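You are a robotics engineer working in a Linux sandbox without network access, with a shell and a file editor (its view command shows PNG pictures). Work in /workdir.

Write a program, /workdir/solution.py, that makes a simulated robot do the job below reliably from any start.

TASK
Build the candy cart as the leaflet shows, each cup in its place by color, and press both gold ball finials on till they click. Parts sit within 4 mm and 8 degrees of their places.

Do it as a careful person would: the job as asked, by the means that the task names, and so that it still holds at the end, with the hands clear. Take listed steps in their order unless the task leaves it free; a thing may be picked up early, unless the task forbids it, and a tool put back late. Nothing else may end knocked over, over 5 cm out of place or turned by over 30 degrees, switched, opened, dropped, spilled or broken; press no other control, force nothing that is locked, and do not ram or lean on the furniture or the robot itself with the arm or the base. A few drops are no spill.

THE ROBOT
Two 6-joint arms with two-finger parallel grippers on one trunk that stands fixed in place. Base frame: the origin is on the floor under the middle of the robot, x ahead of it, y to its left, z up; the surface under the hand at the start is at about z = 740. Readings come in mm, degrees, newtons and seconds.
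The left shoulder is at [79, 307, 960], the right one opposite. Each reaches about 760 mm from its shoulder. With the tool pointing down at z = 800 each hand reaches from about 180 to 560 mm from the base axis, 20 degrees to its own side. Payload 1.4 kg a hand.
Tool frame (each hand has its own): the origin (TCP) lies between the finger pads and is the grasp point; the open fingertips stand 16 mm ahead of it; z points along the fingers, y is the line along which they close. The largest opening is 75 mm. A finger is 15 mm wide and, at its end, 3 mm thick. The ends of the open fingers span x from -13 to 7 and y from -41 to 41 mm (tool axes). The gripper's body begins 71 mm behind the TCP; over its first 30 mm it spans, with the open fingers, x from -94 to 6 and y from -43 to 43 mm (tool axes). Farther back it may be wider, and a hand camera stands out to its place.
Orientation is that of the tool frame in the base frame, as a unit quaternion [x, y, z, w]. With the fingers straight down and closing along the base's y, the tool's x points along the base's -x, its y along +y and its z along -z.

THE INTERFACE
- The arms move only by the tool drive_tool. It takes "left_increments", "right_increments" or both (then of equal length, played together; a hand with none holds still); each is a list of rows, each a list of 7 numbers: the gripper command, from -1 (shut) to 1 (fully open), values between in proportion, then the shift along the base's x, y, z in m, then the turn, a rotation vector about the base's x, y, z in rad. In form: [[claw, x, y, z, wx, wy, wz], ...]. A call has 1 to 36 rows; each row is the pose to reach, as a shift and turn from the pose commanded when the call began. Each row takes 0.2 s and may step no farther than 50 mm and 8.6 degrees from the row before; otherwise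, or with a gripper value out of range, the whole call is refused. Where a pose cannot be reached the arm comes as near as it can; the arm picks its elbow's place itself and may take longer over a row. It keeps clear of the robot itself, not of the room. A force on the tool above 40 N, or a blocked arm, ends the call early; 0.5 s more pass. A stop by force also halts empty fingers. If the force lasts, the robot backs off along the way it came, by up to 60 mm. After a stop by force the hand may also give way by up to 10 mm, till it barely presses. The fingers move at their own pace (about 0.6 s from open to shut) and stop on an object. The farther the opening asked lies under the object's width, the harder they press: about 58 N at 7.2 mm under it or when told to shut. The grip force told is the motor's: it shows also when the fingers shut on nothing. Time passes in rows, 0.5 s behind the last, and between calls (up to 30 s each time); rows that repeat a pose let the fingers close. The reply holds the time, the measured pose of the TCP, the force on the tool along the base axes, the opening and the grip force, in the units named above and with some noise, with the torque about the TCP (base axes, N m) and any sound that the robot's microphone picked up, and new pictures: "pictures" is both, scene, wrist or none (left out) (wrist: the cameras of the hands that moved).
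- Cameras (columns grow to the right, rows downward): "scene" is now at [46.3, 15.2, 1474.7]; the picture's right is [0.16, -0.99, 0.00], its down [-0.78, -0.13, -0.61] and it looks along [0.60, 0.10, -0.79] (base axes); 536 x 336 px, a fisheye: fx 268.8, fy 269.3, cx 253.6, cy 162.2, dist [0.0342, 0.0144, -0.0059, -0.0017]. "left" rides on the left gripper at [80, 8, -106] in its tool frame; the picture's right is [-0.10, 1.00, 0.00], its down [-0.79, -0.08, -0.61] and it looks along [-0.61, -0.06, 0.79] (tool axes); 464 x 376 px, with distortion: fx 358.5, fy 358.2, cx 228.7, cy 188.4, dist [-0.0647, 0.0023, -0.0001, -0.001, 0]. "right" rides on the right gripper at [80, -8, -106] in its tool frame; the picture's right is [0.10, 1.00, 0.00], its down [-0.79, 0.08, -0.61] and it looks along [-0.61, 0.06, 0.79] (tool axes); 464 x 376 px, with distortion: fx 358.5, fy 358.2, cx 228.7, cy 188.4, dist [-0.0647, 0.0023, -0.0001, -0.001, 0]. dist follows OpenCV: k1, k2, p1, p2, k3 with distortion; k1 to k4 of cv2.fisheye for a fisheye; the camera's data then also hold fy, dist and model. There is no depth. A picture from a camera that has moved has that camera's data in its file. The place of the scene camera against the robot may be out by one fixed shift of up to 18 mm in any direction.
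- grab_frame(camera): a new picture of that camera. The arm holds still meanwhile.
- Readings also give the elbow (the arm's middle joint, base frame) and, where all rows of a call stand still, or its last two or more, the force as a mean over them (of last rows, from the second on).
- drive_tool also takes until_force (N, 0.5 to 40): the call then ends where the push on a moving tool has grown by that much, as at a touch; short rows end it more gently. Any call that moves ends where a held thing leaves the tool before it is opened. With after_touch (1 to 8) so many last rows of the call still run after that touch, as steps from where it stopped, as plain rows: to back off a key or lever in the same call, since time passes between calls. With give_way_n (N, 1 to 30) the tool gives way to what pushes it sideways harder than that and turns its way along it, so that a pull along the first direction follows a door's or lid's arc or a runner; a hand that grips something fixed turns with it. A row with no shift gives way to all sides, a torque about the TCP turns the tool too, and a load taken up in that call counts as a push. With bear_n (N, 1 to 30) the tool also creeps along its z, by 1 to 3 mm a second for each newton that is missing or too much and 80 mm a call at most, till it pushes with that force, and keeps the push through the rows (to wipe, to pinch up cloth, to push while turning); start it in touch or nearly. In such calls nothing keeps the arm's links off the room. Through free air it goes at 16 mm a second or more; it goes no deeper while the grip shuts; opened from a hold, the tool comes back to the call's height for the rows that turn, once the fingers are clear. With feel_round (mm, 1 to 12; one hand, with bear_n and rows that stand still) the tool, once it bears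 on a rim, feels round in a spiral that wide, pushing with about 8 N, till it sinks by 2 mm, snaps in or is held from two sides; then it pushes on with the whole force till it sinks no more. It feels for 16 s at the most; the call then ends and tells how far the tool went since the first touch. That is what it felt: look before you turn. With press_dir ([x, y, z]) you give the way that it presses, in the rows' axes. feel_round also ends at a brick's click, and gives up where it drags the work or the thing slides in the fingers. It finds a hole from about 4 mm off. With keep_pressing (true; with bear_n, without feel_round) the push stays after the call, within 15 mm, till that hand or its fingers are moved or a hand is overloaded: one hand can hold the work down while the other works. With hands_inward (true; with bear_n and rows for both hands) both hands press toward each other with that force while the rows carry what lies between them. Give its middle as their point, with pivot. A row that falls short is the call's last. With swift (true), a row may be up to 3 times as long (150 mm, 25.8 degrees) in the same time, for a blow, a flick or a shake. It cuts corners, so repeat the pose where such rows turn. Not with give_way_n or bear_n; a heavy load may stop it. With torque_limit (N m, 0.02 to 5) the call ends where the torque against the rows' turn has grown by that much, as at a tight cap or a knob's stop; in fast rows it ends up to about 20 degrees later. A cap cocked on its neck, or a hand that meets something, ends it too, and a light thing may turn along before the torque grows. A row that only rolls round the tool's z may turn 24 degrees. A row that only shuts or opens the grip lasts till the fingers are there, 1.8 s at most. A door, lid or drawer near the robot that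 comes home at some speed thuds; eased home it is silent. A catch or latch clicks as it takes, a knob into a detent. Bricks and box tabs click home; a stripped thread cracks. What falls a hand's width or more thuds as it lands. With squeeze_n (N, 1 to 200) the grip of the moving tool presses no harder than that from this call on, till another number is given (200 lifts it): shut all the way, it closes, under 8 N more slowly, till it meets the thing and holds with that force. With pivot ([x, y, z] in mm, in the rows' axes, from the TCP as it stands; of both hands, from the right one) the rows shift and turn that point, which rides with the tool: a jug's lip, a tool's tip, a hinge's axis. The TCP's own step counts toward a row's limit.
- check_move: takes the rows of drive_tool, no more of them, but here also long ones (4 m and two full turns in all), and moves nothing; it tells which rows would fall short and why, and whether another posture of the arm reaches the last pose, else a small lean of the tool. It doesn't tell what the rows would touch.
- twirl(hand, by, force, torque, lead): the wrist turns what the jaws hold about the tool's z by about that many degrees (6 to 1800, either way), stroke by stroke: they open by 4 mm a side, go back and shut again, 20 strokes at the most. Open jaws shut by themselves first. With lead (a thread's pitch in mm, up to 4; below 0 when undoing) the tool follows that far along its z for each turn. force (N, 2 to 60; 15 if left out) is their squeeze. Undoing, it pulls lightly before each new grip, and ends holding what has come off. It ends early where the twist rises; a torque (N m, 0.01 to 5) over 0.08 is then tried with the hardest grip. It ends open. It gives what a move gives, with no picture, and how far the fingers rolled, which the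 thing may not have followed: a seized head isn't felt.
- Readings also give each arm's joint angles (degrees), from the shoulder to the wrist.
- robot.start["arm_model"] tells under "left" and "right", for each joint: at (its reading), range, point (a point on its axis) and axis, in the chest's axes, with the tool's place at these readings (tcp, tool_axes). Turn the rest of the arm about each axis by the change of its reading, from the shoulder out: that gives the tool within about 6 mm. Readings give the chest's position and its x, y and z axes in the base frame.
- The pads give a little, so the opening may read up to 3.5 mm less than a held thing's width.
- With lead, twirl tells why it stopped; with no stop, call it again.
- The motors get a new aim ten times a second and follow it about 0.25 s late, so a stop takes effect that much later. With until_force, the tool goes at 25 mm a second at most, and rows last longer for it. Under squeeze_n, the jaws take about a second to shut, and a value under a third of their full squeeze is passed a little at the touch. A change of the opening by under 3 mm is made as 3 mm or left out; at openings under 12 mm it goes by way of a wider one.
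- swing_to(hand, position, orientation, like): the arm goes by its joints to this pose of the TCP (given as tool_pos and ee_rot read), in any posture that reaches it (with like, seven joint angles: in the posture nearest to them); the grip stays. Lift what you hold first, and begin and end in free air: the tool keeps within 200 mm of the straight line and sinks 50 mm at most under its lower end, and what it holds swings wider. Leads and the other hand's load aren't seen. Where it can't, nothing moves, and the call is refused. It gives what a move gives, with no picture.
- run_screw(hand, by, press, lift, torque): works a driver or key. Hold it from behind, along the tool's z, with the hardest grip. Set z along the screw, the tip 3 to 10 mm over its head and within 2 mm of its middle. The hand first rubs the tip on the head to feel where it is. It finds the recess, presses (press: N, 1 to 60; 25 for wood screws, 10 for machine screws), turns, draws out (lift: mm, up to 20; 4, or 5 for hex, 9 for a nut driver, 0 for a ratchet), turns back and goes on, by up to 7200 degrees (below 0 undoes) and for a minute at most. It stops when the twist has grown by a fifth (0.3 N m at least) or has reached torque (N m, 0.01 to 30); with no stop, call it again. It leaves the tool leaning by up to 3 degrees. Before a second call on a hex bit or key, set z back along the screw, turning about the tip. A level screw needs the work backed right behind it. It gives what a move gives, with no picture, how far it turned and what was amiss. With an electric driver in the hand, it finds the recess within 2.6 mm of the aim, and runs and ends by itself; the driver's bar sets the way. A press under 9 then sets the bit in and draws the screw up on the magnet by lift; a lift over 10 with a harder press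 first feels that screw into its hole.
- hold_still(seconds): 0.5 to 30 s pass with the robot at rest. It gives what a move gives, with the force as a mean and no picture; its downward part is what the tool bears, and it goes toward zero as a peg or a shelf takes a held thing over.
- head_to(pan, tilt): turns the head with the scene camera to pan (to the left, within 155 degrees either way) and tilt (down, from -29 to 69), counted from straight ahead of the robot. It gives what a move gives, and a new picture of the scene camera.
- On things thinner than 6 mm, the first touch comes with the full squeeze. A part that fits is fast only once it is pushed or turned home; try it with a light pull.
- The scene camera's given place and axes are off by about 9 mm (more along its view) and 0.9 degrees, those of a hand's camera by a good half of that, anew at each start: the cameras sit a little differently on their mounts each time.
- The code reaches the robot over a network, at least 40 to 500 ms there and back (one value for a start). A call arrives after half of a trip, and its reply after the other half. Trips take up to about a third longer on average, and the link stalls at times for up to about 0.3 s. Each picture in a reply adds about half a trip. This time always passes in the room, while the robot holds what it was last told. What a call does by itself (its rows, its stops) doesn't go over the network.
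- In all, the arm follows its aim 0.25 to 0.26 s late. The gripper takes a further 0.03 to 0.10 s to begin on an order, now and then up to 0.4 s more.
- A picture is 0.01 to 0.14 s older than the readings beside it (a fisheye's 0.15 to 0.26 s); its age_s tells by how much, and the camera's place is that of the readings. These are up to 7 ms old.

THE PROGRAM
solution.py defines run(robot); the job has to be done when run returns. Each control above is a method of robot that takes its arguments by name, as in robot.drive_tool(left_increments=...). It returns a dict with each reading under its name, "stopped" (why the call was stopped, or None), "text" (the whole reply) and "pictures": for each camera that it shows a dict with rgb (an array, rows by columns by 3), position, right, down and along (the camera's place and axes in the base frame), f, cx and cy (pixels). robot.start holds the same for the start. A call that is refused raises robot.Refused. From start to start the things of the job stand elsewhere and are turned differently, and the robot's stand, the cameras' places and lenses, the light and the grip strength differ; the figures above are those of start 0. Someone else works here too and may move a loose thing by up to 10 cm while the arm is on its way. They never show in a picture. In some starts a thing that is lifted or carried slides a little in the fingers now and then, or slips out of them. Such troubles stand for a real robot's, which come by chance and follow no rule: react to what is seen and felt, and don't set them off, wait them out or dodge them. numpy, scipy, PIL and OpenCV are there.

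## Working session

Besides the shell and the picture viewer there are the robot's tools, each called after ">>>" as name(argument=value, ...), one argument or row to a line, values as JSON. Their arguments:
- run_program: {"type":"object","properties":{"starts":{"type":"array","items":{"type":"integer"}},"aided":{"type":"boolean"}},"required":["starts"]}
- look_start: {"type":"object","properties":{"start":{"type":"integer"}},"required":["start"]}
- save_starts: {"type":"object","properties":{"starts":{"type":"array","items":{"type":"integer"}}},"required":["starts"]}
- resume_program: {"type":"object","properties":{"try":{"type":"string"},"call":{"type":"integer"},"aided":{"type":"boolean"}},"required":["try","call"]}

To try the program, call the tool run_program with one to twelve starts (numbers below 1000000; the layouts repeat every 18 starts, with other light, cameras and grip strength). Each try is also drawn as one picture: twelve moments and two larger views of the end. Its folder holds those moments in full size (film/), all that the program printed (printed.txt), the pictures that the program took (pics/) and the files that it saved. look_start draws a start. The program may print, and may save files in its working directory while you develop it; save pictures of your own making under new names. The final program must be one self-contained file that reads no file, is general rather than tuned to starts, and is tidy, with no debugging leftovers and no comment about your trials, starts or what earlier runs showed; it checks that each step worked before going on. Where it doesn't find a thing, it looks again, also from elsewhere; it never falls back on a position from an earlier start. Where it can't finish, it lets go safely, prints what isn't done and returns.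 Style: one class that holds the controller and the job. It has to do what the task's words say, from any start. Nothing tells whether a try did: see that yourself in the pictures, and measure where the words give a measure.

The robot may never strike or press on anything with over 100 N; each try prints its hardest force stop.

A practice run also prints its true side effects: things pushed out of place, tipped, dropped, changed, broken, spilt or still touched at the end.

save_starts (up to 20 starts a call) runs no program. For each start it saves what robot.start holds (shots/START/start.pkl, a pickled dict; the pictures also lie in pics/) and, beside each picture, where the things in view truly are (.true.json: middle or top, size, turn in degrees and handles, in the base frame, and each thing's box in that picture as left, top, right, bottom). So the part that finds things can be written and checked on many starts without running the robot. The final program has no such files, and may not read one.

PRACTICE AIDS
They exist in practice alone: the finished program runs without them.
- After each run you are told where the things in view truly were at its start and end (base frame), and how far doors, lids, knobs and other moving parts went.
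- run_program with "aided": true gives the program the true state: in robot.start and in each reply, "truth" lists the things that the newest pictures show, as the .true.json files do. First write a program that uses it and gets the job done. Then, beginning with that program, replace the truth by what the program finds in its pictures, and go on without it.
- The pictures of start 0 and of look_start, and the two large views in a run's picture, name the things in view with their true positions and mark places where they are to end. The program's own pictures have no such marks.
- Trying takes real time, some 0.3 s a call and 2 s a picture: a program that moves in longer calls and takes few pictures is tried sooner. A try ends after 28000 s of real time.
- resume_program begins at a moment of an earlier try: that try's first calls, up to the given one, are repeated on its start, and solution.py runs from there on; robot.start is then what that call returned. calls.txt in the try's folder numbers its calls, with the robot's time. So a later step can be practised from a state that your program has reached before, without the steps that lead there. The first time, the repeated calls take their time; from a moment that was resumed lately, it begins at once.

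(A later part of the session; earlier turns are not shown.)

```bash
cd /workdir; cat src/p4_kit.py; cat src/q4_plan.py
```

```text
# ---------------------------------------------------------------- the kit

TABLE = 740.0
WOOD, BURNT, DOWEL, GOLD = (205, 177, 126), (64, 53, 42), (210, 150, 95), (200, 163, 65)
WHITE, PINK, MDF, TAB, DARK = (225, 218, 200), (205, 125, 140), (148, 130, 102), (100, 80, 62), (60, 60, 58)
ROSE, SNOW = (222, 140, 168), (222, 217, 210)
SAME = np.eye(4)
FACING_Y = turn(X, 90)
ACROSS = turn(Z, 90)
FACING_X = ACROSS @ FACING_Y
DOWN = turn(Y, 180)
HALF_TURNS = np.array([SAME, turn(Z, 180)])
YAWS = np.array([turn(Z, angle) for angle in range(0, 360, 15)])
SPINS = np.array([turn(Y, angle) @ flip for angle in range(0, 360, 15) for flip in HALF_TURNS])


def block(length, width, low, high, x=0.0, y=0.0, corner=0.0, frame=SAME):
    """A box with rounded upright edges that stands for part of a thing when clearances are checked."""
    return frame @ shift(x, y, (low + high) / 2), [length / 2 - corner, width / 2 - corner, (high - low) / 2, corner, 0]


def drum(radius, low, high, x=0.0, y=0.0, frame=SAME):
    return block(2 * radius, 2 * radius, low, high, x, y, radius, frame)


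def pinches(point, width, tilts=range(-30, 56, 10), frame=SAME, cost=0.0, pad=8.0):
    """Grips that close along y with the pads on a point; a tilt above zero lowers the camera's side."""
    return [SimpleNamespace(frame=frame @ pose(point) @ turn(Y, -tilt) @ DOWN @ shift(z=-pad), width=width,
                            cost=cost + abs(tilt - 10) / 100) for tilt in tilts]


def kind(faces, blocks, grips=(), turns=HALF_TURNS, rests=(SAME,), squeeze=200, rough=0.1, flat=1, tips=180, needs=0.3):
    """A kind of thing: `turns` leave it unchanged, `rests` are the ways in which it may lie on the table,
    its shape is known to within `rough`, and it `needs` that share of its edges in a picture to count as seen."""
    mesh = solid(faces)
    a, b = mesh.points[mesh.ends.T]
    along = np.vstack([a + part * (b - a) for part in np.linspace(0, 1, 9)])
    cell = max(4.0, np.ptp(along, axis=0).max() / 14)
    hull = along[np.unique(np.round(along / [cell, cell, cell / 2]), axis=0, return_index=True)[1]]
    middle = (along.min(0) + along.max(0)) / 2
    for grip in grips:
        x, y, z = carry(inv(grip.frame), along).T
        grip.depth = 15 - z[(x < 8) & (x > -25) & (np.abs(y) < grip.width / 2 + 8)].min()
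    return SimpleNamespace(mesh=mesh, blocks=blocks, hull=hull, middle=middle, radius=norm(along - middle, axis=1).max(),
                           grips=grips, turns=turns, squeeze=squeeze, rough=rough, flat=flat, tips=tips, needs=needs,
                           shows=1 - np.abs(unit(turn_vector(turns[2]))) if len(turns) > 2 else 1,
                           rests=[shift(z=TABLE - carry(rest, along)[:, 2].min()) @ rest for rest in rests])


def plate(outline, thickness, colour, rim=None, holes=(), frame=FACING_Y):
    return placed(frame, prism(outline, -thickness / 2, thickness / 2, colour, rim, holes))


def tab(width, depth, thickness, x=0.0):
    return plate(mirrored([(width / 2 - 1.3, -depth), (width / 2, 1.3 - depth), (width / 2, -0.05)]) + [x, 0], thickness, TAB)


def make_deck():
    recesses = [ring(18.6, x) for x in (-54, 0, 54)]
    slots = [oblong(20.2, 6, x, y) for x in (-48, 48) for y in (-39, 39)] + [oblong(6, 28.3, x) for x in (-95, 95)]
    faces = prism(oblong(214.3, 96.3, corner=4.8), -11.8, 0, WOOD, BURNT, recesses + slots)
    faces += [([at_height(recess, -5.7)], WOOD) for recess in recesses]
    faces += prism(oblong(13.6, 96, 30), -29.4, -11.9, WOOD)
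    axle = shift(30, 0, -19.3) @ FACING_Y
    faces += placed(axle, lathe([(0, -82.2), (4.9, -82.2), (5.9, -81.2), (5.9, -48), (5.9, 48), (5.9, 81.2), (4.9, 82.2), (0, 82.2)], DOWEL))
    blocks = [block(214, 96, -12, -9), drum(6, -82, 82, frame=axle), block(14, 96, -30, -12, 30)]
    leg = [(-44, -66), (-32, -66), (-24, -32), (24, -32), (32, -66), (44, -66), (40, -11.8), (-40, -11.8)]
    hook = [(-153, 0), (-130, -8), (-107.2, -12), (-107.2, 0), (-128, 4.1), (-130, 22.2), (-133, 22.2), (-135.5, 17.2),
            (-135.5, 7.1), (-146.5, 7.1), (-146.5, 17.2), (-149, 22.2), (-152.2, 22.2)]
    for side in (-1, 1):
        faces += plate(leg, 6, WOOD, BURNT, frame=shift(87 * side) @ FACING_X)
        faces += plate(hook, 6, WOOD, BURNT, frame=shift(y=33 * side) @ FACING_Y)
        faces.append(([at_height(ring(2.45, 30, 73 * side, 16), -13.3)], (40, 25, 15)))
        blocks += [block(6, 88, -66, -12, 87 * side), block(25, 6, -8, 22, -140.5, 33 * side), block(22, 6, -12, 3, -118, 33 * side),
                   block(214, 29, -9, 0, 0, 33.5 * side), block(34, 38, -9, 0, 90 * side)]
    grips = [grip for x in (-27, 27) for yaw in (-90, 90) for grip in pinches((0, 0, 3.2), 17, range(0, 51, 10), shift(x) @ turn(Z, yaw))]
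    return kind(faces, blocks, grips, SAME[None], tips=12, needs=0.38)


def make_wheel():
    windows = [np.vstack([ring(36.9, count=6, start=a + 3.5, end=a + 41.5), ring(13.1, count=2, start=a + 35, end=a + 10)])
               for a in range(0, 360, 45)]
    hub = lathe([(6.2, -7.6), (6.6, -8), (11, -8), (11, 8), (6.6, 8), (6.2, 7.6), (6.2, -7.6)], WHITE)
    faces = plate(ring(45, count=64), 5.9, PINK, BURNT, windows + [ring(9)]) + placed(FACING_Y, hub)
    return kind(faces, [drum(45, -3, 3, frame=FACING_Y), drum(11, -8, 8, frame=FACING_Y)],
                pinches((0, 0, 37), 6, (-25, 0, 25)), SPINS, [FACING_Y])


def make_pin():
    faces = lathe([(0, 0), (2.25, 0), (2.25, 10.8), (2.8, 10.85), (6.35, 14.1), (6.35, 25.2), (5.5, 27.5), (4, 29), (0, 29)], GOLD, 20)
    grips = pinches((1, 0, 20.5), 12.7) + pinches((1, 0, 24), 12.7, (-15, -10, -5, 0, 5), cost=0.5)
    grips += pinches((0, 0, 19.5), 12.7, (-90, -55, -48, 55, 65, 90, 105), cost=1, pad=12)
    return kind(faces, [drum(2.3, 0, 12), drum(6.4, 13, 29)], grips, YAWS, [SAME, FACING_Y, DOWN])


def make_handle():
    knob = lathe([(4.8, 37.5), (5.8, 37.5), (9, 40.5), (9, 48.5), (6, 51.5), (0, 51.5)], GOLD, 20)
    faces = placed(FACING_Y, knob + placed(DOWN, knob) + lathe([(4.75, -37.5), (4.75, 37.5)], DOWEL, 20))
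    blocks = [drum(r, low, high, frame=FACING_Y) for r, low, high in ((4.8, -38, 38), (9, 38, 51.5), (9, -51.5, -38))]
    return kind(faces, blocks, pinches((0, 0, 1), 9.6, frame=ACROSS), SPINS)


def make_cup(colour, candy):
    faces = lathe([(0, 0), (16.6, 0), (21.7, 34), (20, 29)], colour, 32) + lathe([(19.98, 29), (0, 29)], candy, 32)
    return kind(faces, [drum(19, 0, 17), drum(22, 17, 35)], pinches((0, 0, 27), 44), YAWS, squeeze=9, rough=0.5, flat=0, tips=15)


def make_rail():
    scallops = [ring(7, 14 * k, 17.3, 9, 0, 180)[:9 if k == -5 else 8] for k in range(5, -6, -1)]
    holes = [ring(2.2, 14 * k, 15.1, 12) for k in range(-5, 6)]
    faces = plate(np.vstack([[(-77, 0), (77, 0)], *scallops]), 5.9, WHITE, BURNT, holes)
    faces += tab(20, 10.8, 5.6, -48) + tab(20, 10.8, 5.6, 48)
    grips = [grip for x in (-21, -7, 7, 21) for grip in pinches((x, 0, 13), 6, cost=abs(x) / 50)]
    return kind(faces, [block(154, 6, 0, 24), block(116, 6, -11, 0)], grips, rests=[FACING_Y])


def make_upright():
    widths = (22, 22, 21.6, 19.4, 16.4, 13.9, 13, 14, 16.5, 19.5, 21.6, 22, 22)
    star = np.where(np.arange(10)[:, None] % 2, 3.9, 8) * ring(1, count=10, start=90, end=414) + [0, 92]
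    faces = plate(mirrored(np.c_[widths, np.linspace(0, 112.1, 13)]), 6, WHITE, BURNT, [star]) + tab(28, 10.6, 5.7)
    faces += lathe([(2.85, 112.15), (2.85, 127.7), (2.1, 128.5), (0, 128.5)], DOWEL, 16)
    blocks = [block(44, 6, -11, 35), block(32, 6, 35, 77), block(44, 6, 77, 112), drum(3, 112, 129)]
    grips = pinches((0, 0, 74), 6) + pinches((0, 0, 100), 6, cost=0.2) + pinches((0, 0, 104), 44, frame=ACROSS, cost=0.2)
    return kind(faces, blocks, grips, rests=[FACING_Y])


def make_canopy():
    faces = prism(oblong(234, 100), 0, 5.7, SNOW, BURNT, [ring(3.4, x, 0, 16) for x in (-95, 95)])[1:]
    for k in range(-6, 7):
        colour, holes = SNOW if k % 2 else ROSE, [ring(3.4, 19 * k, 0, 16)[::-1]] * (abs(k) == 5)
        faces.append(([at_height(outline, 5.7) for outline in [oblong(18, 100, 18 * k)] + holes], colour))
        flap = np.vstack([ring(8.98, 18 * k, -8.3, 7, 180, 360), [(18 * k + 8.98, -0.03), (18 * k - 8.98, -0.03)]])
        for y in (-49, 49):
            faces += plate(flap, 2, colour, frame=shift(y=y) @ FACING_Y)
    faces += prism(oblong(64, 22, corner=3), 5.75, 21.8, SNOW, None, [oblong(22.5, 4.6)])
    faces.append(([at_height(oblong(22.55, 4.65), 20.8)], (90, 90, 85)))
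    blocks = [block(234, 100, 0, 6), block(64, 22, 6, 22), block(234, 2, -17, 0, 0, -49), block(234, 2, -17, 0, 0, 49)]
    grips = [grip for x in (-16, -8, 0, 8) for grip in pinches((x, 0, 16.5), 22, range(-20, 51, 10), cost=abs(x) / 10)]
    grips += pinches((0, 0, 16), 64, range(-20, 51, 10), ACROSS, 0.5)
    return kind(faces, blocks, grips, needs=0.45)


def make_ball():
    faces = lathe([(3.2, 8), (3.2, 0), (7.25, 0), (9.2, 2), (10.5, 4.5), (11.2, 7.5), (11.45, 11), (11.05, 14.5), (9.85, 17.5),
                   (7.7, 20), (4.3, 22), (0, 22)], GOLD)
    return kind(faces, [drum(11.5, 5, 16), drum(9, 0, 22)], pinches((0, 0, 11), 23), YAWS, flat=0)


def make_board():
    outline = mirrored([(15.8, 0), (16.5, 1.7), (21.2, 2.3), (25.2, 5.5), (27.4, 9.1), (27.9, 12.5), (26.9, 17.2), (25.4, 23),
                        (26.6, 26.9), (30, 29.8), (26.7, 32.5), (25.5, 36.5), (26.6, 41.5), (27.9, 46.9), (27.2, 51.6),
                        (24.5, 55), (20.9, 57.3), (16.5, 57.7), (11.8, 56.4), (7.7, 55.3), (3.8, 55.8), (0, 59.7)])
    return kind(plate(outline, 4, DARK, TAB) + tab(22, 9.5, 3.8), [block(58, 4, 0, 59), block(22, 4, -10, 0)],
                pinches((0, 0, 30), 4, range(-40, 61, 10)), rests=[FACING_Y])


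def make_cradle():
    faces = prism(oblong(28, 66), 0, 1, MDF)
    for y in (-29, 29):
        faces += plate(mirrored([(11, 1.05), (11, 20), (5.8, 20), (5.8, 16.3)]), 7.4, MDF, frame=shift(y=y) @ FACING_Y)
    return kind(faces, [block(28, 68, 0, 2), block(22, 8, 0, 20, 0, -29), block(22, 8, 0, 20, 0, 29)], rough=1.5)


def make_stand():
    holes = [ring(2.7, -60.5, 0, 12), ring(2.7, -105, 0, 12), oblong(22.5, 4.6)]
    return kind(prism(oblong(172, 44.5, -42.6, 0, 3), -18, 0, MDF, BURNT, holes), [block(172, 45, -18, 0, -42.6)], turns=SAME[None], rough=0.5)


def make_rack():
    return kind(prism(oblong(249, 210, 104.5, 0, 3), -18, 0, MDF, BURNT), [block(249, 210, -18, 0, 104.5)], turns=SAME[None], rough=0.5)


def make_leaflet():
    sheet = turn(Y, 30) @ shift(z=153.5) @ FACING_X
    return kind(plate(oblong(429, 307), 1, (280, 275, 260), frame=sheet), [block(435, 312, -3, 60, frame=sheet), block(100, 435, 0, 190, 150)],
                turns=SAME[None], rough=6)


def make_beam():
    """The beam on which the arms are mounted."""
    faces = [face for y in range(-385, 386, 110) for face in prism(oblong(110, 109.9, 108, y), 795, 861, DARK)]
    return kind(faces, [block(300, 880, 790, 862, 14)])


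KINDS = {"deck": make_deck(), "wheel": make_wheel(), "pin": make_pin(), "handle": make_handle(),
         "teal": make_cup((50, 125, 117), (180, 182, 174)), "orange": make_cup((190, 113, 44), (165, 140, 55)),
         "purple": make_cup((105, 72, 135), (165, 115, 133)), "rail": make_rail(), "upright": make_upright(),
         "canopy": make_canopy(), "ball": make_ball(), "board": make_board(), "cradle": make_cradle(),
         "stand": make_stand(), "rack": make_rack(), "leaflet": make_leaflet(), "beam": make_beam()}


def seat(frame, depth, way=Z, base="deck", span=20, play=0.4, length=X):
    """Where a part belongs on its base. It goes in against `way`, for `depth` mm; it has to be lined up
    to within `play`, as far as `span` from its middle along its `length`."""
    return SimpleNamespace(frame=frame, depth=depth, way=way, base=base, out=way * (depth + 10), span=span, play=play, length=length)


LEAFLET = {"wheel": [seat(shift(30, 57 * side, -19.3), 33, side * Y, play=0.7) for side in (-1, 1)],
           "pin": [seat(shift(30, 73 * side, -24.4), 11) for side in (-1, 1)],
           "handle": [seat(shift(-141, 0, 11.9), 15, span=35, play=0.7, length=Y)],
           **{cup: [seat(shift(x, 0, -5.7), 6, play=0.7)] for cup, x in (("teal", -54), ("orange", 0), ("purple", 54))},
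           "rail": [seat(shift(y=39 * side), 11, span=55) for side in (-1, 1)],
           "upright": [seat(shift(95 * side) @ ACROSS, 11) for side in (-1, 1)],
           "canopy": [seat(shift(z=112.1), 16.4, span=95, play=0.6)],
           "ball": [seat(shift(95 * side, 0, 5.7), 11, base="canopy") for side in (-1, 1)],
           "board": [seat(shift(z=21.8), 10, base="canopy")]}
PIN_HOLES = [seat(shift(x, 0, -11), 11, base="stand") for x in (-60.5, -105)]
NAMES = {part: [part] if len(seats) == 1 else [part + " 1", part + " 2"] for part, seats in LEAFLET.items()}
ROOM = {"pin": (0, 0, 8), "ball": (0, 0, 14), "teal": (0, 0, 24), "orange": (0, 0, 24), "purple": (0, 0, 24), "handle": (9, 50, 2)}
PACKED = {**{f"wheel {k + 1}": ("rack", shift(0, y, 33) @ ACROSS) for k, y in enumerate((-52, 52))},
          **{f"rail {k + 1}": ("rack", shift(x) @ ACROSS) for k, x in enumerate((60, 120))},
          **{f"upright {k + 1}": ("rack", shift(185, y) @ ACROSS) for k, y in enumerate((-45, 45))},
          "board": ("stand", SAME), "handle": ("cradle", shift(z=21))}


def finger_sections(opening):
    """Cross-sections of one finger in the tool's axes, from its root to its tip."""
    sizes = ((-59.5, -66, 8.2, 4, 24.4), (-47.6, -58.9, 5.8, 3, 22.6), (-21.4, -38.2, 6.2, 1.5, 11.3),
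             (-8.7, -26.3, 5.2, 0.6, 7.4), (14.1, -6.8, 6.3, 0.1, 2.8), (15.3, -5.1, 1.3, 0.15, 1.2))
    return np.array([[(back, inner, z), (front, inner, z), (front, outer, z), (back, 0.6 * outer + 0.4 * inner, z)]
                     for z, back, front, inner, outer in sizes]) + [0, opening / 2, 0]


def make_finger(side):
    sections, faces = (finger_sections(0) * [1, side, 1])[:, ::side], []
    for a, b in zip(sections, sections[1:]):
        for k in range(4):
            faces += [([np.array([a[k - 1], a[k], b[k]])], DARK), ([np.array([a[k - 1], b[k], b[k - 1]])], DARK)]
    mesh = solid(faces + [([sections[0][::-1]], DARK), ([sections[-1]], DARK)])
    mesh.smooth[:], mesh.patches[:] = True, 0
    return mesh


FINGERS = {side: make_finger(side) for side in (-1, 1)}
GRIPPER = SimpleNamespace(middle=np.array([0, 0, -15.0]), radius=50, rough=0.5, needs=0.7)
SLIDER = (8, 0, -53)
    # ------------------------------------------------------------ planning

    def outline(self, hand, postures, opening=None):
        """Balls that enclose an arm at these postures, and its gripper at an opening: their places and their radii."""
        frames = chain(self.mounts(hand), postures)
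        parts = [(carry_all(frames[:, link], place[None]), [radius]) for link, place, radius in self.arms[hand].balls]
        if opening is not None:
            places, radii = gripper_balls(round(opening))
            parts.append((carry_all(frames[:, 6], places), radii))
        return np.concatenate([points for points, _ in parts], 1), np.concatenate([radii for _, radii in parts])

    def balls(self, hand):
        points, radii = self.outline(hand, self.arms[hand].posture, self.arms[hand].width)
        return list(zip(points[0], radii))

    def layout(self):
        """The frames of all things that no hand holds."""
        held = [member for hand in HANDS for member in self.family(hand)]
        return {name: self.where(name) for name in self.things() if name not in held}

    def blocks(self, layout, skip=None):
        return [FLOOR] + [(frame @ place, size) for name, frame in layout.items() if name != skip
                          for place, size in self.nodes[name].kind.blocks]

    def inland(self, points):
        """For each row of points, how far they keep inside the table's edges."""
        return (points[..., :2] @ self.table[:, :2].T + self.table[:, 2]).min((1, 2))

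    def options(self, hand, name, frame, out, layout, play):
        """The cost of each grip at each turn of a thing at a frame, where it is to be taken or left."""
        shape, blocks = self.nodes[name].kind, self.blocks(layout, name)
        stations = grip_stations(shape, frame, out)
        postures, room = self.postures(hand, stations)
        costs = penalty(room.reshape(stations.shape[:3]).min(2)) + [[grip.cost / 2] for grip in shape.grips]
        costs += penalty(clearance(carry(frame, shape.hull) + [[out], [out + 35 * Z]], 0, blocks).min() - 2) / 4
        costs += crowding(shape, frame, stations, blocks, play, np.isfinite(costs))
        costs += self.random.random(costs.shape) * min(self.troubles // 2, 2)
        good = np.isfinite(costs)
        postures = postures.reshape(*costs.shape, 5, 6)[good][:, ::2].reshape(-1, 6)
        costs[good] += penalty(clearance(*self.outline(hand, postures), blocks).reshape(-1, 3).min(1))
        return costs

    def takes(self, name, layout):
        """The costs for each hand to take a thing, and the packed part that the other hand has to lift for that, if any."""
        near = [other for other in PACKED if other in layout and other not in (name, *self.seats) and gap(layout[other], layout[name])[0] < 100]
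        for blocker in [None] + near:
            rest = {other: frame for other, frame in layout.items() if other != blocker}
            costs = {hand: self.options(hand, name, layout[name], LIFT * Z, rest, WIDE) for hand in HANDS}
            for hand in HANDS if blocker else ():
                costs[hand] += self.options(OTHER[hand], blocker, layout[blocker], LIFT * Z, layout, WIDE).min()
            if any(np.isfinite(cost).any() for cost in costs.values()):
                break
        return costs, blocker

    def best_way(self, name, goal, out, layout, hands=HANDS):
        """The best way to bring a thing to a goal in one grip."""
        shape, best = self.nodes[name].kind, SimpleNamespace(cost=np.inf)
        costs, blocker = self.takes(name, layout)
        for hand in hands:
            leave = self.options(hand, name, goal, out, layout, LOOSE) if np.isfinite(costs[hand]).any() else costs[hand]
            for grip, takes, leaves in zip(shape.grips, costs[hand], leave):
                if takes.min() + leaves.min() < best.cost:
                    taken, left = shape.turns[takes.argmin()], shape.turns[leaves.argmin()]
                    best = SimpleNamespace(cost=takes.min() + leaves.min(), hand=hand, name=name, grip=grip, cameras=[hand],
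                                           hold=taken @ grip.frame, turned=left @ inv(taken), blocker=blocker)
        return best

    def way_to(self, name, place, layout):
        base = layout.get(place.base, SAME)
        return self.best_way(name, base @ place.frame, base[:3, :3] @ place.out, layout)

    def effort(self, name, place, layout):
        """The cost of fitting a part, if need be by setting it down on the way."""
        cost, goal = self.way_to(name, place, layout).cost, layout[place.base] @ place.frame
        if np.isfinite(cost) or name in PACKED:
            return min(cost, DEAD_END)
        take = min(costs.min() for costs in self.takes(name, layout)[0].values())
        leave = min(self.options(hand, name, goal, place.out, layout, LOOSE).min() for hand in HANDS)
        return min(take + DETOUR + leave, DEAD_END)

    def pairing(self, names, seats, layout):
        """Shares like parts among their seats: the cost, and the pairs (name, seat) in their best order."""
        plans = []
        for order in itertools.permutations(names):
            cost, then = 0, dict(layout)
            for name, place in zip(order, seats):
                cost += self.effort(name, place, then)
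                then[name] = then[place.base] @ place.frame
            plans.append((cost, list(zip(order, seats))))
        return min(plans, key=lambda plan: plan[0])

    def site_costs(self, sites, part, seats, cart, layout):
        """What a step of the leaflet would cost in reach, with the deck at each of the sites."""
        shape, names = KINDS[part], NAMES.get(part, [part])
        table = np.full((len(sites), len(names), len(seats)), DEAD_END)
        takes = [self.takes(name, layout)[0] for name in names]
        cap = np.inf if part == "deck" or names[0] in PACKED else DETOUR
        takes = {hand: np.minimum([take[hand].min(1) for take in takes], cap) for hand in HANDS}
        for k, place in enumerate(seats):
            frame = cart.get(place.base, shift(z=TABLE + 66)) @ place.frame
            stations = grip_stations(shape, frame, place.out)
            snug = crowding(shape, frame, stations, self.blocks(cart), LOOSE)
            for hand, take in takes.items():
                grips, turns = np.nonzero(np.isfinite(snug) & np.isfinite(take).any(0)[:, None])
                if len(grips):
                    room = self.postures(hand, sites[:, None, None] @ stations[grips, turns][:, 2::2])[1]
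                    costs = penalty(room.reshape(len(sites), -1, 2).min(2)) + snug[grips, turns]
                    table[:, :, k] = np.minimum(table[:, :, k], (costs[:, None] + take[:, grips]).min(2))
            cart[names[k]] = frame
        return np.minimum(np.einsum("kii->k", table), np.einsum("kii->k", table[:, ::-1]))

    def site_room(self, sites, layout):
        """What it would cost in room to stand the deck at each of the sites, by the time that each part is taken."""
        rims = [carry(place.frame @ pose(part * place.out), KINDS["wheel"].hull) for place in LEAFLET["wheel"] for part in (0, 0.5, 1)]
        bare, wheeled = KINDS["deck"].hull, np.vstack(rims[::3] + [KINDS["deck"].hull])
        swept, wheeled = [carry_all(sites @ shift(z=TABLE + 66), points[np.unique(np.round(points / 12), axis=0, return_index=True)[1]])
                          for points in (np.vstack(rims + [bare]), wheeled)]
        costs = 3 * penalty(clearance(swept, 0, self.blocks(layout, "deck")[1:]) - 5)
        costs += 3 * penalty(self.inland(carry_all(sites, np.array([(x, y, 0) for x in (-90, 90) for y in (-45, 45)]))) - 20)
        columns = [(shift(*layout[name][:2, 3], TABLE) @ turn(Z, heading(layout[name])) @ shift(z=100), [a, b, 100, radius, 0])
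                   for part, (a, b, radius) in ROOM.items() for name in NAMES[part] if name in layout]
        return costs + np.interp(clearance(wheeled, 0, columns), (0, 10, 30), (DEAD_END, 4, 0))

    def choose_site(self):
        """The place for the deck from which the arms reach all seats best. None: where it stands."""
        layout, high = self.layout(), shift(z=TABLE + 66)
        here = shift(*layout["deck"][:2, 3]) @ turn(Z, heading(layout["deck"]))
        sites = np.array([here] + [shift(x, y) @ turn(Z, yaw) for x in range(270, 560, 20) for y in range(-140, 200, 20) for yaw in range(0, 360, 15)])
        costs, cart = self.site_room(sites, layout), {}
        for part, seats in {"deck": [seat(SAME, LIFT)], **LEAFLET}.items():
            alive = np.flatnonzero(costs < costs.min() + 0.8 * DEAD_END)
            costs[np.setdiff1d(np.arange(len(sites)), alive)] = np.inf
            costs[alive] += self.site_costs(sites[alive], part, seats, cart, layout) * ((alive > 0) | (part != "deck"))
        tried = []
        while len(tried) < 16 and np.isfinite(costs.min()) and sum(cost < costs.min() + 8 for cost, _ in tried) < 2:
            site = sites[costs.argmin()]
            costs[(norm(sites[:, :3, 3] - site[:3, 3], axis=1) < 25) & (sites[:, :2, 0] @ site[:2, 0] > 0.9)] = np.inf
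            site = None if np.allclose(site, here) else site @ high
            tried.append((self.rehearse(site, layout), site))
        return min(tried, key=lambda pair: pair[0], default=(0, None))[1]

    def rehearse(self, site, layout):
        """The cost of the whole job, with the deck first moved to a site."""
        cost, layout = 0, dict(layout)
        if site is not None:
            cost, layout["deck"] = self.best_way("deck", site, LIFT * Z, layout).cost, site
        for part, seats in LEAFLET.items() if np.isfinite(cost) else ():
            more, pairs = self.pairing(NAMES[part], seats, layout)
            layout.update({name: layout[place.base] @ place.frame for name, place in pairs})
            cost += more
        return cost

    def load(self, hand):
        """The thing in a hand, or None."""
        return next((name for name in self.things() if self.nodes[name].parent == hand), None)

    def obstacles(self, hand, puff=10):
        """All that an arm has to keep away from, with the other arm taken to be thicker by `puff`."""
        things = {name: self.where(name) for name in self.things() if name not in self.family(hand)}
        return self.blocks(things) + [(pose(point), [0, 0, 0, 0, radius + puff]) for point, radius in self.balls(OTHER[hand]) if radius]

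    def viewpoints(self, hand, point, distances, elevations):
        """Tool frames from which the hand's camera has a free sight of a point, as (cost, azimuth, frame)."""
        sights = np.array(list(itertools.product(range(0, 360, 15), elevations, distances)))
        cameras = np.array([pose(point) @ turn(Z, azimuth) @ turn(Y, down) @ shift(-distance) for azimuth, down, distance in sights])
        tools = cameras @ turn(Y, -66) @ DOWN @ pose(-self.arms[hand].camera[:3, 3])
        postures, room = self.postures(hand, tools)
        costs, arm = penalty(room - 2), self.obstacles(hand, 0)[-sum(radius > 0 for _, radius in self.balls(OTHER[hand])):]
        good = np.isfinite(costs)
        lines = point + np.linspace(0.25, 1, 12)[:, None] * (cameras[good, None, :3, 3] - point)
        costs[good] += 4 * penalty(self.margins(hand, postures[good], self.obstacles(hand, 25)) - 15) + 8 * penalty(clearance(lines, 0, arm))
        return [(costs[k], sights[k, 0], tools[k]) for k in np.argsort(costs) if np.isfinite(costs[k])]

    def margins(self, hand, postures, blocks):
        """How far an arm and its load keep from blocks at these postures; a cup may not tip, either."""
        arm, name = self.arms[hand], self.load(hand)
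        free = clearance(*self.outline(hand, postures, max(arm.opening, arm.width)), blocks)
        if name:
            shape, frames = self.nodes[name].kind, chain(self.mounts(hand), postures)[:, 6] @ self.where(name, hand)
            free = np.minimum(free, clearance(carry_all(frames, shape.hull), 0, blocks))
            free[frames[:, 2, 2] < np.cos(np.radians(shape.tips))] = -FAR
        return free

    def route(self, hand, goal, margin):
        """Postures that lead to a goal and keep a margin from everything, or None."""
        arm, blocks = self.arms[hand], self.obstacles(hand)
        line, vias = chain(self.mounts(hand), np.linspace(arm.posture, goal, 5))[:, 6], []
        for tool, up, back, tip in itertools.product(line, (0, 25, 60, 110, 170), (0, 60, 140), (0, 18, 40)):
            outward = unit([*(tool[:2, 3] - arm.foot[:2]), 0])
            vias.append(pose(tool[:3, 3] + up * Z - back * outward) @ turn(np.cross(outward, Z), tip) @ pose(rotation=tool[:3, :3]))
        vias += [shift(x, y, 10) @ tool for tool in line[::4] for x, y in ring(40, count=6)]
        vias, room = self.postures(hand, vias + list(line[::4] @ shift(z=-30)))
        vias, at_ends = vias[room > 2], self.margins(hand, np.array([arm.posture, goal]), blocks)

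        def clear(postures):
            away = norm(chain(self.mounts(hand), postures)[:, 6, None, :3, 3] - line[::4, :3, 3], axis=2)
            return self.margins(hand, postures, blocks) > np.minimum((np.minimum(at_ends, 12) - 2 + away / 5).min(1), margin)

        stops = np.vstack([arm.posture, goal, vias[clear(vias)] if len(vias) else vias])
        lengths = norm((stops[:, None] - stops) * [1, 1, 1, 0.6, 0.5, 0.3], axis=2) + 5
        checked = set()
        while len(checked) < 400:
            before, path = dijkstra(lengths, indices=0, return_predecessors=True)[1], [1]
            if before[1] < 0:
                break
            while path[0]:
                path.insert(0, before[path[0]])
            for a, b in zip(path, path[1:]):
                if (a, b) not in checked and not clear(np.array(self.divide(hand, stops[[a, b]], 12, 3))).all():
                    lengths[a, b] = lengths[b, a] = np.inf
                checked.add((a, b))
            if np.isfinite(lengths[path[:-1], path[1:]]).all():
                return stops[path[1:]]
        return None

    def go(self, hand, tool):
        """Takes the tool to a frame, round whatever is in the way."""
        (goal,), (room,) = self.postures(hand, tool)
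        for margin in (25, 12, 6) if room > 0 else ():
            path = self.route(hand, goal, margin)
            if path is not None:
                self.expect(not self.follow(hand, np.repeat(path, 2, axis=0))["halted"], f"the {hand} arm was held up")
                return
        self.expect(False, f"the {hand} arm has no free way")
```

```bash
cd /workdir; cat src/q5_hand.py; cat src/q6_job.py
```

```text
    # ------------------------------------------------------------ taking and leaving

    def expect(self, condition, trouble):
        if not condition:
            raise RuntimeError(trouble)

    def spot(self, hand, name):
        """Looks at a thing that the hand is about to take."""
        if not self.look(hand, name)[0]:
            self.lost[name] = self.where(name)
        self.expect(name not in self.lost, f"the {name} isn't where it was")
        self.expect(not self.recheck(), f"something near the {name} has moved")
        return self.where(name)

    def take(self, way, lift=LIFT * Z):
        """Grips a thing and lifts it free."""
        hand, name, grip, node = way.hand, way.name, way.grip, self.nodes[way.name]
        if way.blocker:
            self.take(self.best_way(way.blocker, self.where(way.blocker), LIFT * Z, self.layout(), [OTHER[hand]]))
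        self.make_room(hand)
        self.set_fingers(hand, grip.width + WIDE)
        self.go(hand, self.where(name) @ way.hold @ shift(z=-grip.depth - HOVER))
        self.loosen(name, self.flat_doubt(self.where(name), 0.5, 0.3))
        tool = self.spot(hand, name) @ way.hold
        self.glide(hand, tool @ shift(z=-grip.depth - 3), 6)
        self.nudge(hand, tool @ shift(z=-grip.depth - 3), (0, 0, 8), tool[:3, 2], 1.2)
        tool = self.spot(hand, name) @ way.hold
        self.glide(hand, tool, 4, 0)
        self.nudge(hand, tool, (0, 0, 8), tool[:3, 2], 0.7)
        self.set_fingers(hand, 0, node.kind.squeeze)
        if not self.holds(way):
            self.lost[name] = self.where(name)
            self.draw_back(way, WIDE)
        self.expect(name not in self.lost, f"the fingers missed the {name}")
        way.origin = seat(self.where(name, node.parent), 11 if node.parent else 0, base=node.parent, span=1)
        self.ways[hand] = way
        self.hand_to(name, hand)
        self.loosen(name, spread(0.7, 1))
        self.centre(way)
        self.glide(hand, pose(lift) @ self.where(hand), 5)
        self.check_hold(way)
        self.look(hand, name)

    def holds(self, way):
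        return abs(self.arms[way.hand].width + 1 - way.grip.width) < 3

    def check_hold(self, way):
        self.expect(self.holds(way), f"the {way.name} slipped out of the fingers")

    def centre(self, way):
        """Takes in that the fingers hold a thing between them, and flat if it has flat faces."""
        step = step_between(SAME, self.where(way.name, way.hand) @ way.hold)
        flat = self.nodes[way.name].kind.flat
        frame = moved(SAME, step * [1, 0, 1, 1 - flat, 1, 1 - flat]) @ inv(way.hold)
        noise = spread((50, 0.15, 50), (0.3, 30, 0.3) if flat else 30)
        self.correct(way.name, way.hand, frame, adjoint(way.hold) @ noise @ adjoint(way.hold).T)

    def aim(self, way, place, out=0.0, aside=SAME):
        """The tool frame that holds a thing so far out of its seat."""
        return self.where(place.base) @ pose(out * place.way) @ place.frame @ aside @ way.turned @ self.where(way.hand, way.name)

    def seek(self, way, place, start, end, size, phase=0):
        """Moves the thing along its way in. It swings to and fro by `size`, so that it drops in as it passes the mouth."""
        goals = []
        for part in np.linspace(0, 1, 33 if size else 2):
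            swing, other = np.sin(part * 8 * np.pi), np.sin(part * 5 * np.pi + phase)
            if len(self.nodes[way.name].kind.turns) > 2:
                aside = pose(carry(aligning(Z, place.way) @ turn(Z, 270 * part + 57 * phase), size * swing * X))
            else:
                aside = shift(0.3 * size * other, size * swing) @ turn(Z, size * other * 8 / place.span)
            goals.append(self.aim(way, place, start + part * (end - start), aside))
        self.glide(way.hand, goals[0 if size else 1:], 10 if size else 2.5, 0)
        return self.offset(way.name, place)[0] if place.way[2] and len(way.cameras) == 1 else self.review(way, place, 3)

    def nearest_turn(self, name, place):
        """Of the turns that leave a thing unchanged, the one that brings it nearest to its seat's frame."""
        turns = self.nodes[name].kind.turns
        return turns[np.einsum("kij,ij->k", (self.where(name, place.base) @ turns)[:, :3, :3], place.frame[:3, :3]).argmax()]

    def offset(self, name, place):
        """How far a thing is out of its seat along its way in and across it, and by how many degrees it is turned."""
        frame = self.where(name, place.base) @ self.nearest_turn(name, place)
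        miss, twist = frame[:3, 3] - place.frame[:3, 3], np.degrees(turn_vector(inv(place.frame) @ frame))
        return miss @ place.way, norm(np.cross(miss, place.way)), norm(twist * self.nodes[name].kind.shows)

    def anchor(self, name, place):
        """Takes in that a thing has gone into its seat, which leaves it little play."""
        noise = spread(0.5 + 1.5 * np.abs(place.way), 2 + 90 * (1 - self.nodes[name].kind.shows))
        if self.nodes[name].parent in HANDS:
            self.loosen(name, self.leeway(name) / 16)
        self.correct(name, place.base, place.frame @ inv(self.nearest_turn(name, place)), noise)

    def review(self, way, place, slide):
        """Looks at the thing in the hand and at its base, after a touch that may have moved either."""
        self.check_hold(way)
        self.loosen("deck", self.flat_doubt(self.where("deck"), slide, slide / 2))
        self.loosen(way.name, spread(0.3, 0.5))
        self.centre(way)
        for camera in way.cameras:
            self.look(camera, place.base, way.name)
        if way.name == "canopy" and place.base == "deck":
            a, b = sorted((carry(self.where(name, "deck"), (0, 0, 124)) for name in NAMES["upright"]), key=lambda dowel: dowel[0])
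            place.frame = shift(*(a + b)[:2] / 2, place.frame[2, 3]) @ aligning(X, (b - a) * [1, 1, 0])
        return self.offset(way.name, place)[0]

    def view_from_side(self, hand, frame, side=0):
        """Takes the hand to where it looks at a frame across its x axis, if it can; from the robot's left if `side` is 1."""
        def cost(view):
            across = np.cos(np.radians(view[1] - heading(frame)))
            return view[0] + 2 * across ** 2 + 2 * view[2][2, 2] ** 2 + side * np.sin(np.radians(view[1]))

        for _, _, tool in sorted(self.viewpoints(hand, frame[:3, 3], (250, 290, 330), (10, 20, 30, 45)), key=cost)[:3]:
            with contextlib.suppress(RuntimeError):
                self.go(hand, tool)
                return True
        return False

    def watch(self, way, place):
        """Brings the free hand to where it sees the seat from the side."""
        hand, mouth = OTHER[way.hand], self.where(place.base) @ place.frame
        if not self.load(hand):
            self.set_fingers(hand, 75)
            if self.view_from_side(hand, mouth @ shift(z=-30 * (way.name == "canopy"))):
                way.cameras = [way.hand, hand]

    def line_up(self, way, place):
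        """Holds the thing just before the mouth of its seat."""
        hand, out = way.hand, self.where(place.base)[:3, :3] @ place.way
        self.glide(hand, self.aim(way, place, place.depth + 3), 4)
        for _ in range(2):
            self.review(way, place, 0.5)
            far = self.offset(way.name, place)[1] > 2
            self.nudge(hand, self.aim(way, place, place.depth + 2.2), self.where(way.name, hand)[:3, 3], out, place.play, place.span)
            if not far:
                break

    def push_home(self, way, place, out):
        """Pushes a thing that has entered its seat to the end, and jiggles it where it catches."""
        if way.name in NAMES["ball"]:
            return self.press(way, place)
        for size in (0, 0, 1.5, 1.5):
            if out > 1.2:
                out = self.seek(way, place, out, -2, size)
        return self.review(way, place, 1.5) < 2.2

    def insert(self, way, place):
        """Brings the thing in the hand into its seat."""
        hand, name, place = way.hand, way.name, copy.copy(place)
        self.go(hand, self.aim(way, place, place.depth + 10))
        self.loosen(name, self.leeway(name) / 16)
        if name == "canopy":
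            self.watch(way, place)
        self.review(way, place, 0.5)
        if self.doubted - set(NAMES["wheel"]) and self.recheck():
            self.expect(self.next_seats()[0] == name.split()[0] or place.base not in ("deck", "canopy"), "a part has come off")
            self.go(hand, self.aim(way, place, place.depth + 10))
        for attempt, size in enumerate((0, 0, 1.5, 0, 2.5, 1.5, 0, 3.5, 1.5, 3.5)):
            if attempt == 4:
                self.watch(way, place)
            self.line_up(way, place)
            out = self.seek(way, place, place.depth + 1.5, place.depth - 4, size, attempt)
            slant = place.span * abs(place.way @ self.where(name, place.base)[:3, :3] @ place.length)
            if out + slant < place.depth - 1.2 and self.push_home(way, place, out):
                return self.anchor(name, place)
            back = place.depth + 4 - self.offset(name, place)[0]
            self.glide(hand, pose(back * self.where(place.base)[:3, :3] @ place.way) @ self.where(hand), 4, 0)
        self.expect(False, f"the {name} won't go in")

    def press(self, way, place):
        """Presses the thing in the hand straight down, harder and harder, till it clicks."""
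        hand, arm = way.hand, self.arms[way.hand]
        point, start, rest = self.where(way.name, hand)[:3, 3], self.where(hand), arm.posture + arm.sag
        for force in range(3, 37, 3):
            slopes = self.slopes(hand, point)
            reply = self.send(hand, np.linspace(arm.aim, rest - np.degrees(force * slopes[2] / STIFFNESS), 4)[1:])
            now = self.where(hand)
            self.robot.log('   press', force, reply[hand + '_ft_force'], carry(now, point) - carry(start, point), np.degrees(turn_vector(now @ inv(start))))
            if reply.get("heard") or reply["halted"]:
                break
            miss = np.r_[(carry(start, point) - carry(now, point)) * [1, 1, 0], turn_vector(start @ inv(now))]
            rest = rest + 0.6 * np.degrees(np.linalg.solve(slopes, miss))
        self.send(hand, np.linspace(arm.aim, arm.posture + arm.sag, 6)[1:])
        if any(sound in reply.get("heard", "") for sound in ("snap", "click")):
            self.clicked.add(way.name)
        return way.name in self.clicked

    def draw_back(self, way, play):
        self.set_fingers(way.hand, way.grip.width + play)
        self.glide(way.hand, self.where(way.hand) @ shift(z=-way.grip.depth - HOVER), 5, 0)

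    def leave(self, way, base):
        """Lets go of a thing, and draws the hand back."""
        self.follow(way.hand, [self.arms[way.hand].posture], learn=0)
        self.hand_to(way.name, base)
        del self.ways[way.hand]
        self.draw_back(way, LOOSE)
        self.loosen("deck", self.flat_doubt(self.where("deck"), 1, 0.5))
        self.loosen(way.name, spread(1, (1.5, 13 if "wheel" in way.name else 1.5, 1.5)))

    def put(self, way, place):
        """Leaves the thing in the hand in a seat or on the table, and looks whether it stays there."""
        hand, name = way.hand, way.name
        self.make_room(hand)
        if place.base:
            self.insert(way, place)
        else:
            self.go(hand, self.aim(way, place, LIFT))
            self.check_hold(way)
            self.look(hand, name)
            self.glide(hand, self.aim(way, place, -1.5), 3, 0)
        self.leave(way, place.base)
        if not place.base:
            self.lay(name, place.frame @ way.turned, 3, 2)
        if not any([self.look(camera, *filter(None, (place.base, name)))[-1] for camera in way.cameras]):
            self.lost[name] = self.where(name)

    def make_room(self, hand):
        other = OTHER[hand]
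        if gap(self.where(other), self.stance(other, *PARK))[0] > 30:
            self.park(other)

    # ------------------------------------------------------------ the steps

    def sits(self, name, place):
        out, aside, turned = self.offset(name, place)
        return self.nodes[name].parent == place.base and abs(out) < 3 and aside < 4.5 and turned < 7

    def next_seats(self):
        """The first step of the leaflet that isn't done: its kind of part, the parts left, and their seats."""
        for part, seats in LEAFLET.items():
            for name, (k, place) in itertools.product(NAMES[part], enumerate(seats)):
                if name not in self.seats and name not in self.lost and self.sits(name, place) and (part != "ball" or name in self.clicked):
                    self.seats[name] = k
            names = [name for name in NAMES[part] if name not in self.seats]
            if names:
                return part, names, [place for k, place in enumerate(seats) if k not in map(self.seats.get, NAMES[part])]
        return None, [], []

    def fit_part(self, name, place):
        way = self.way_to(name, place, self.layout())
        if np.isinf(way.cost):
            return self.move_nearer(name, place)
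        started = self.nodes[name].parent == place.base and self.offset(name, place)[1] < 5
        self.take(way, self.where(place.base)[:3, :3] @ place.out if started else LIFT * Z)
        self.put(way, place)
        self.expect(name in self.lost or self.sits(name, place), f"the {name} doesn't sit right")

    def free_spots(self, name):
        """Places on free parts of the table for a thing that lies as it does now. A pin stands only in a hole."""
        frame, shape = self.where(name), self.nodes[name].kind
        holes = PIN_HOLES if name in NAMES["pin"] else []
        spots = self.random.uniform((220, -360, 0), (520, 360, 0), (1500, 3))
        rims = spots[:, None] + at_height(np.vstack([ring(part * (shape.radius + 15), count=12) for part in (0, 0.5, 1)]), TABLE + 10)
        room = np.minimum(clearance(rims, 0, self.blocks(self.layout(), name)[1:]), self.inland(rims) - 20)
        centred = pose(-carry(frame, shape.middle) * [1, 1, 0] + (TABLE - carry(frame, shape.mesh.points)[:, 2].min()) * Z) @ frame
        spots = [seat(pose(spot) @ turn(Z, self.random.uniform(0, 360)) @ centred, 0, base=None) for spot in spots[room > 12][:200]]
        return holes + spots * (self.nodes[name].parent is None and not (holes and frame[2, 2] > 0.9))

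    def move_nearer(self, name, place):
        """Sets a part down where an arm can take it to its seat, or a pin at least to a hole."""
        layout, plans = self.layout(), []
        for spot in self.free_spots(name):
            if sum(cost < DETOUR for cost, _, _ in plans) < 5:
                onward = self.way_to(name, place, {**layout, name: layout.get(spot.base, SAME) @ spot.frame}).cost
                way = self.way_to(name, spot, layout) if np.isfinite(onward) else SimpleNamespace(cost=np.inf)
                plans.append((way.cost + onward, way, spot))
        cost, way, spot = min(plans, key=lambda plan: plan[0], default=(np.inf, None, None))
        if np.isinf(cost) and name in NAMES["pin"] and place.base == "deck" and self.nodes[name].parent is None:
            return self.move_nearer(name, PIN_HOLES[0])
        self.expect(np.isfinite(cost), f"no arm can fit the {name}")
        self.take(way)
        self.put(way, spot)

    def move_deck(self):
        """Stands the bare deck where the arms can reach all its seats."""
        site = self.choose_site()
        if site is not None:
            way = self.best_way("deck", site, LIFT * Z, self.layout())
            self.expect(np.isfinite(way.cost), "no arm can move the deck")
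            self.take(way)
            self.put(way, seat(site, 0, base=None))
        self.sited = True

    def tidy_up(self):
        """Puts back what the hands still hold, and searches for what is lost."""
        for hand, way in list(self.ways.items()):
            if not self.holds(way):
                self.lost[way.name] = self.where(way.name)
                self.lay(way.name, AWAY)
                del self.ways[hand]
        for way in list(self.ways.values()):
            way.turned, way.cameras = SAME, [way.hand]
            self.put(way, way.origin)
        for name in list(self.lost):
            self.search(name)

    def inspect(self):
        """Looks at the finished cart from its sides, and tells whether a part has to be fitted again."""
        for side, hand in enumerate(HANDS):
            self.make_room(hand)
            self.set_fingers(hand, 75)
            if self.view_from_side(hand, self.where("deck") @ shift(z=50), 1 - 2 * side):
                self.look(hand, "deck")
                self.recheck()
        self.seats = {name: k for name, k in self.seats.items() if self.sits(name, LEAFLET[name.split()[0]][k])}
        return self.next_seats()[0] is not None

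    def step(self):
        """Does the next thing that is to be done, and tells whether there was one."""
        self.tidy_up()
        part, names, seats = self.next_seats()
        if not self.sited:
            self.move_deck()
        elif part:
            self.fit_part(*self.pairing(names, seats, self.layout())[1][0])
        else:
            return self.inspect()
        return True

    def build(self):
        self.survey()
        while self.troubles < 6:
            try:
                if not self.step():
                    break
                self.troubles = 0
            except RuntimeError as trouble:
                print(trouble)
                self.troubles += 1
        for hand in HANDS:
            self.park(hand)
```

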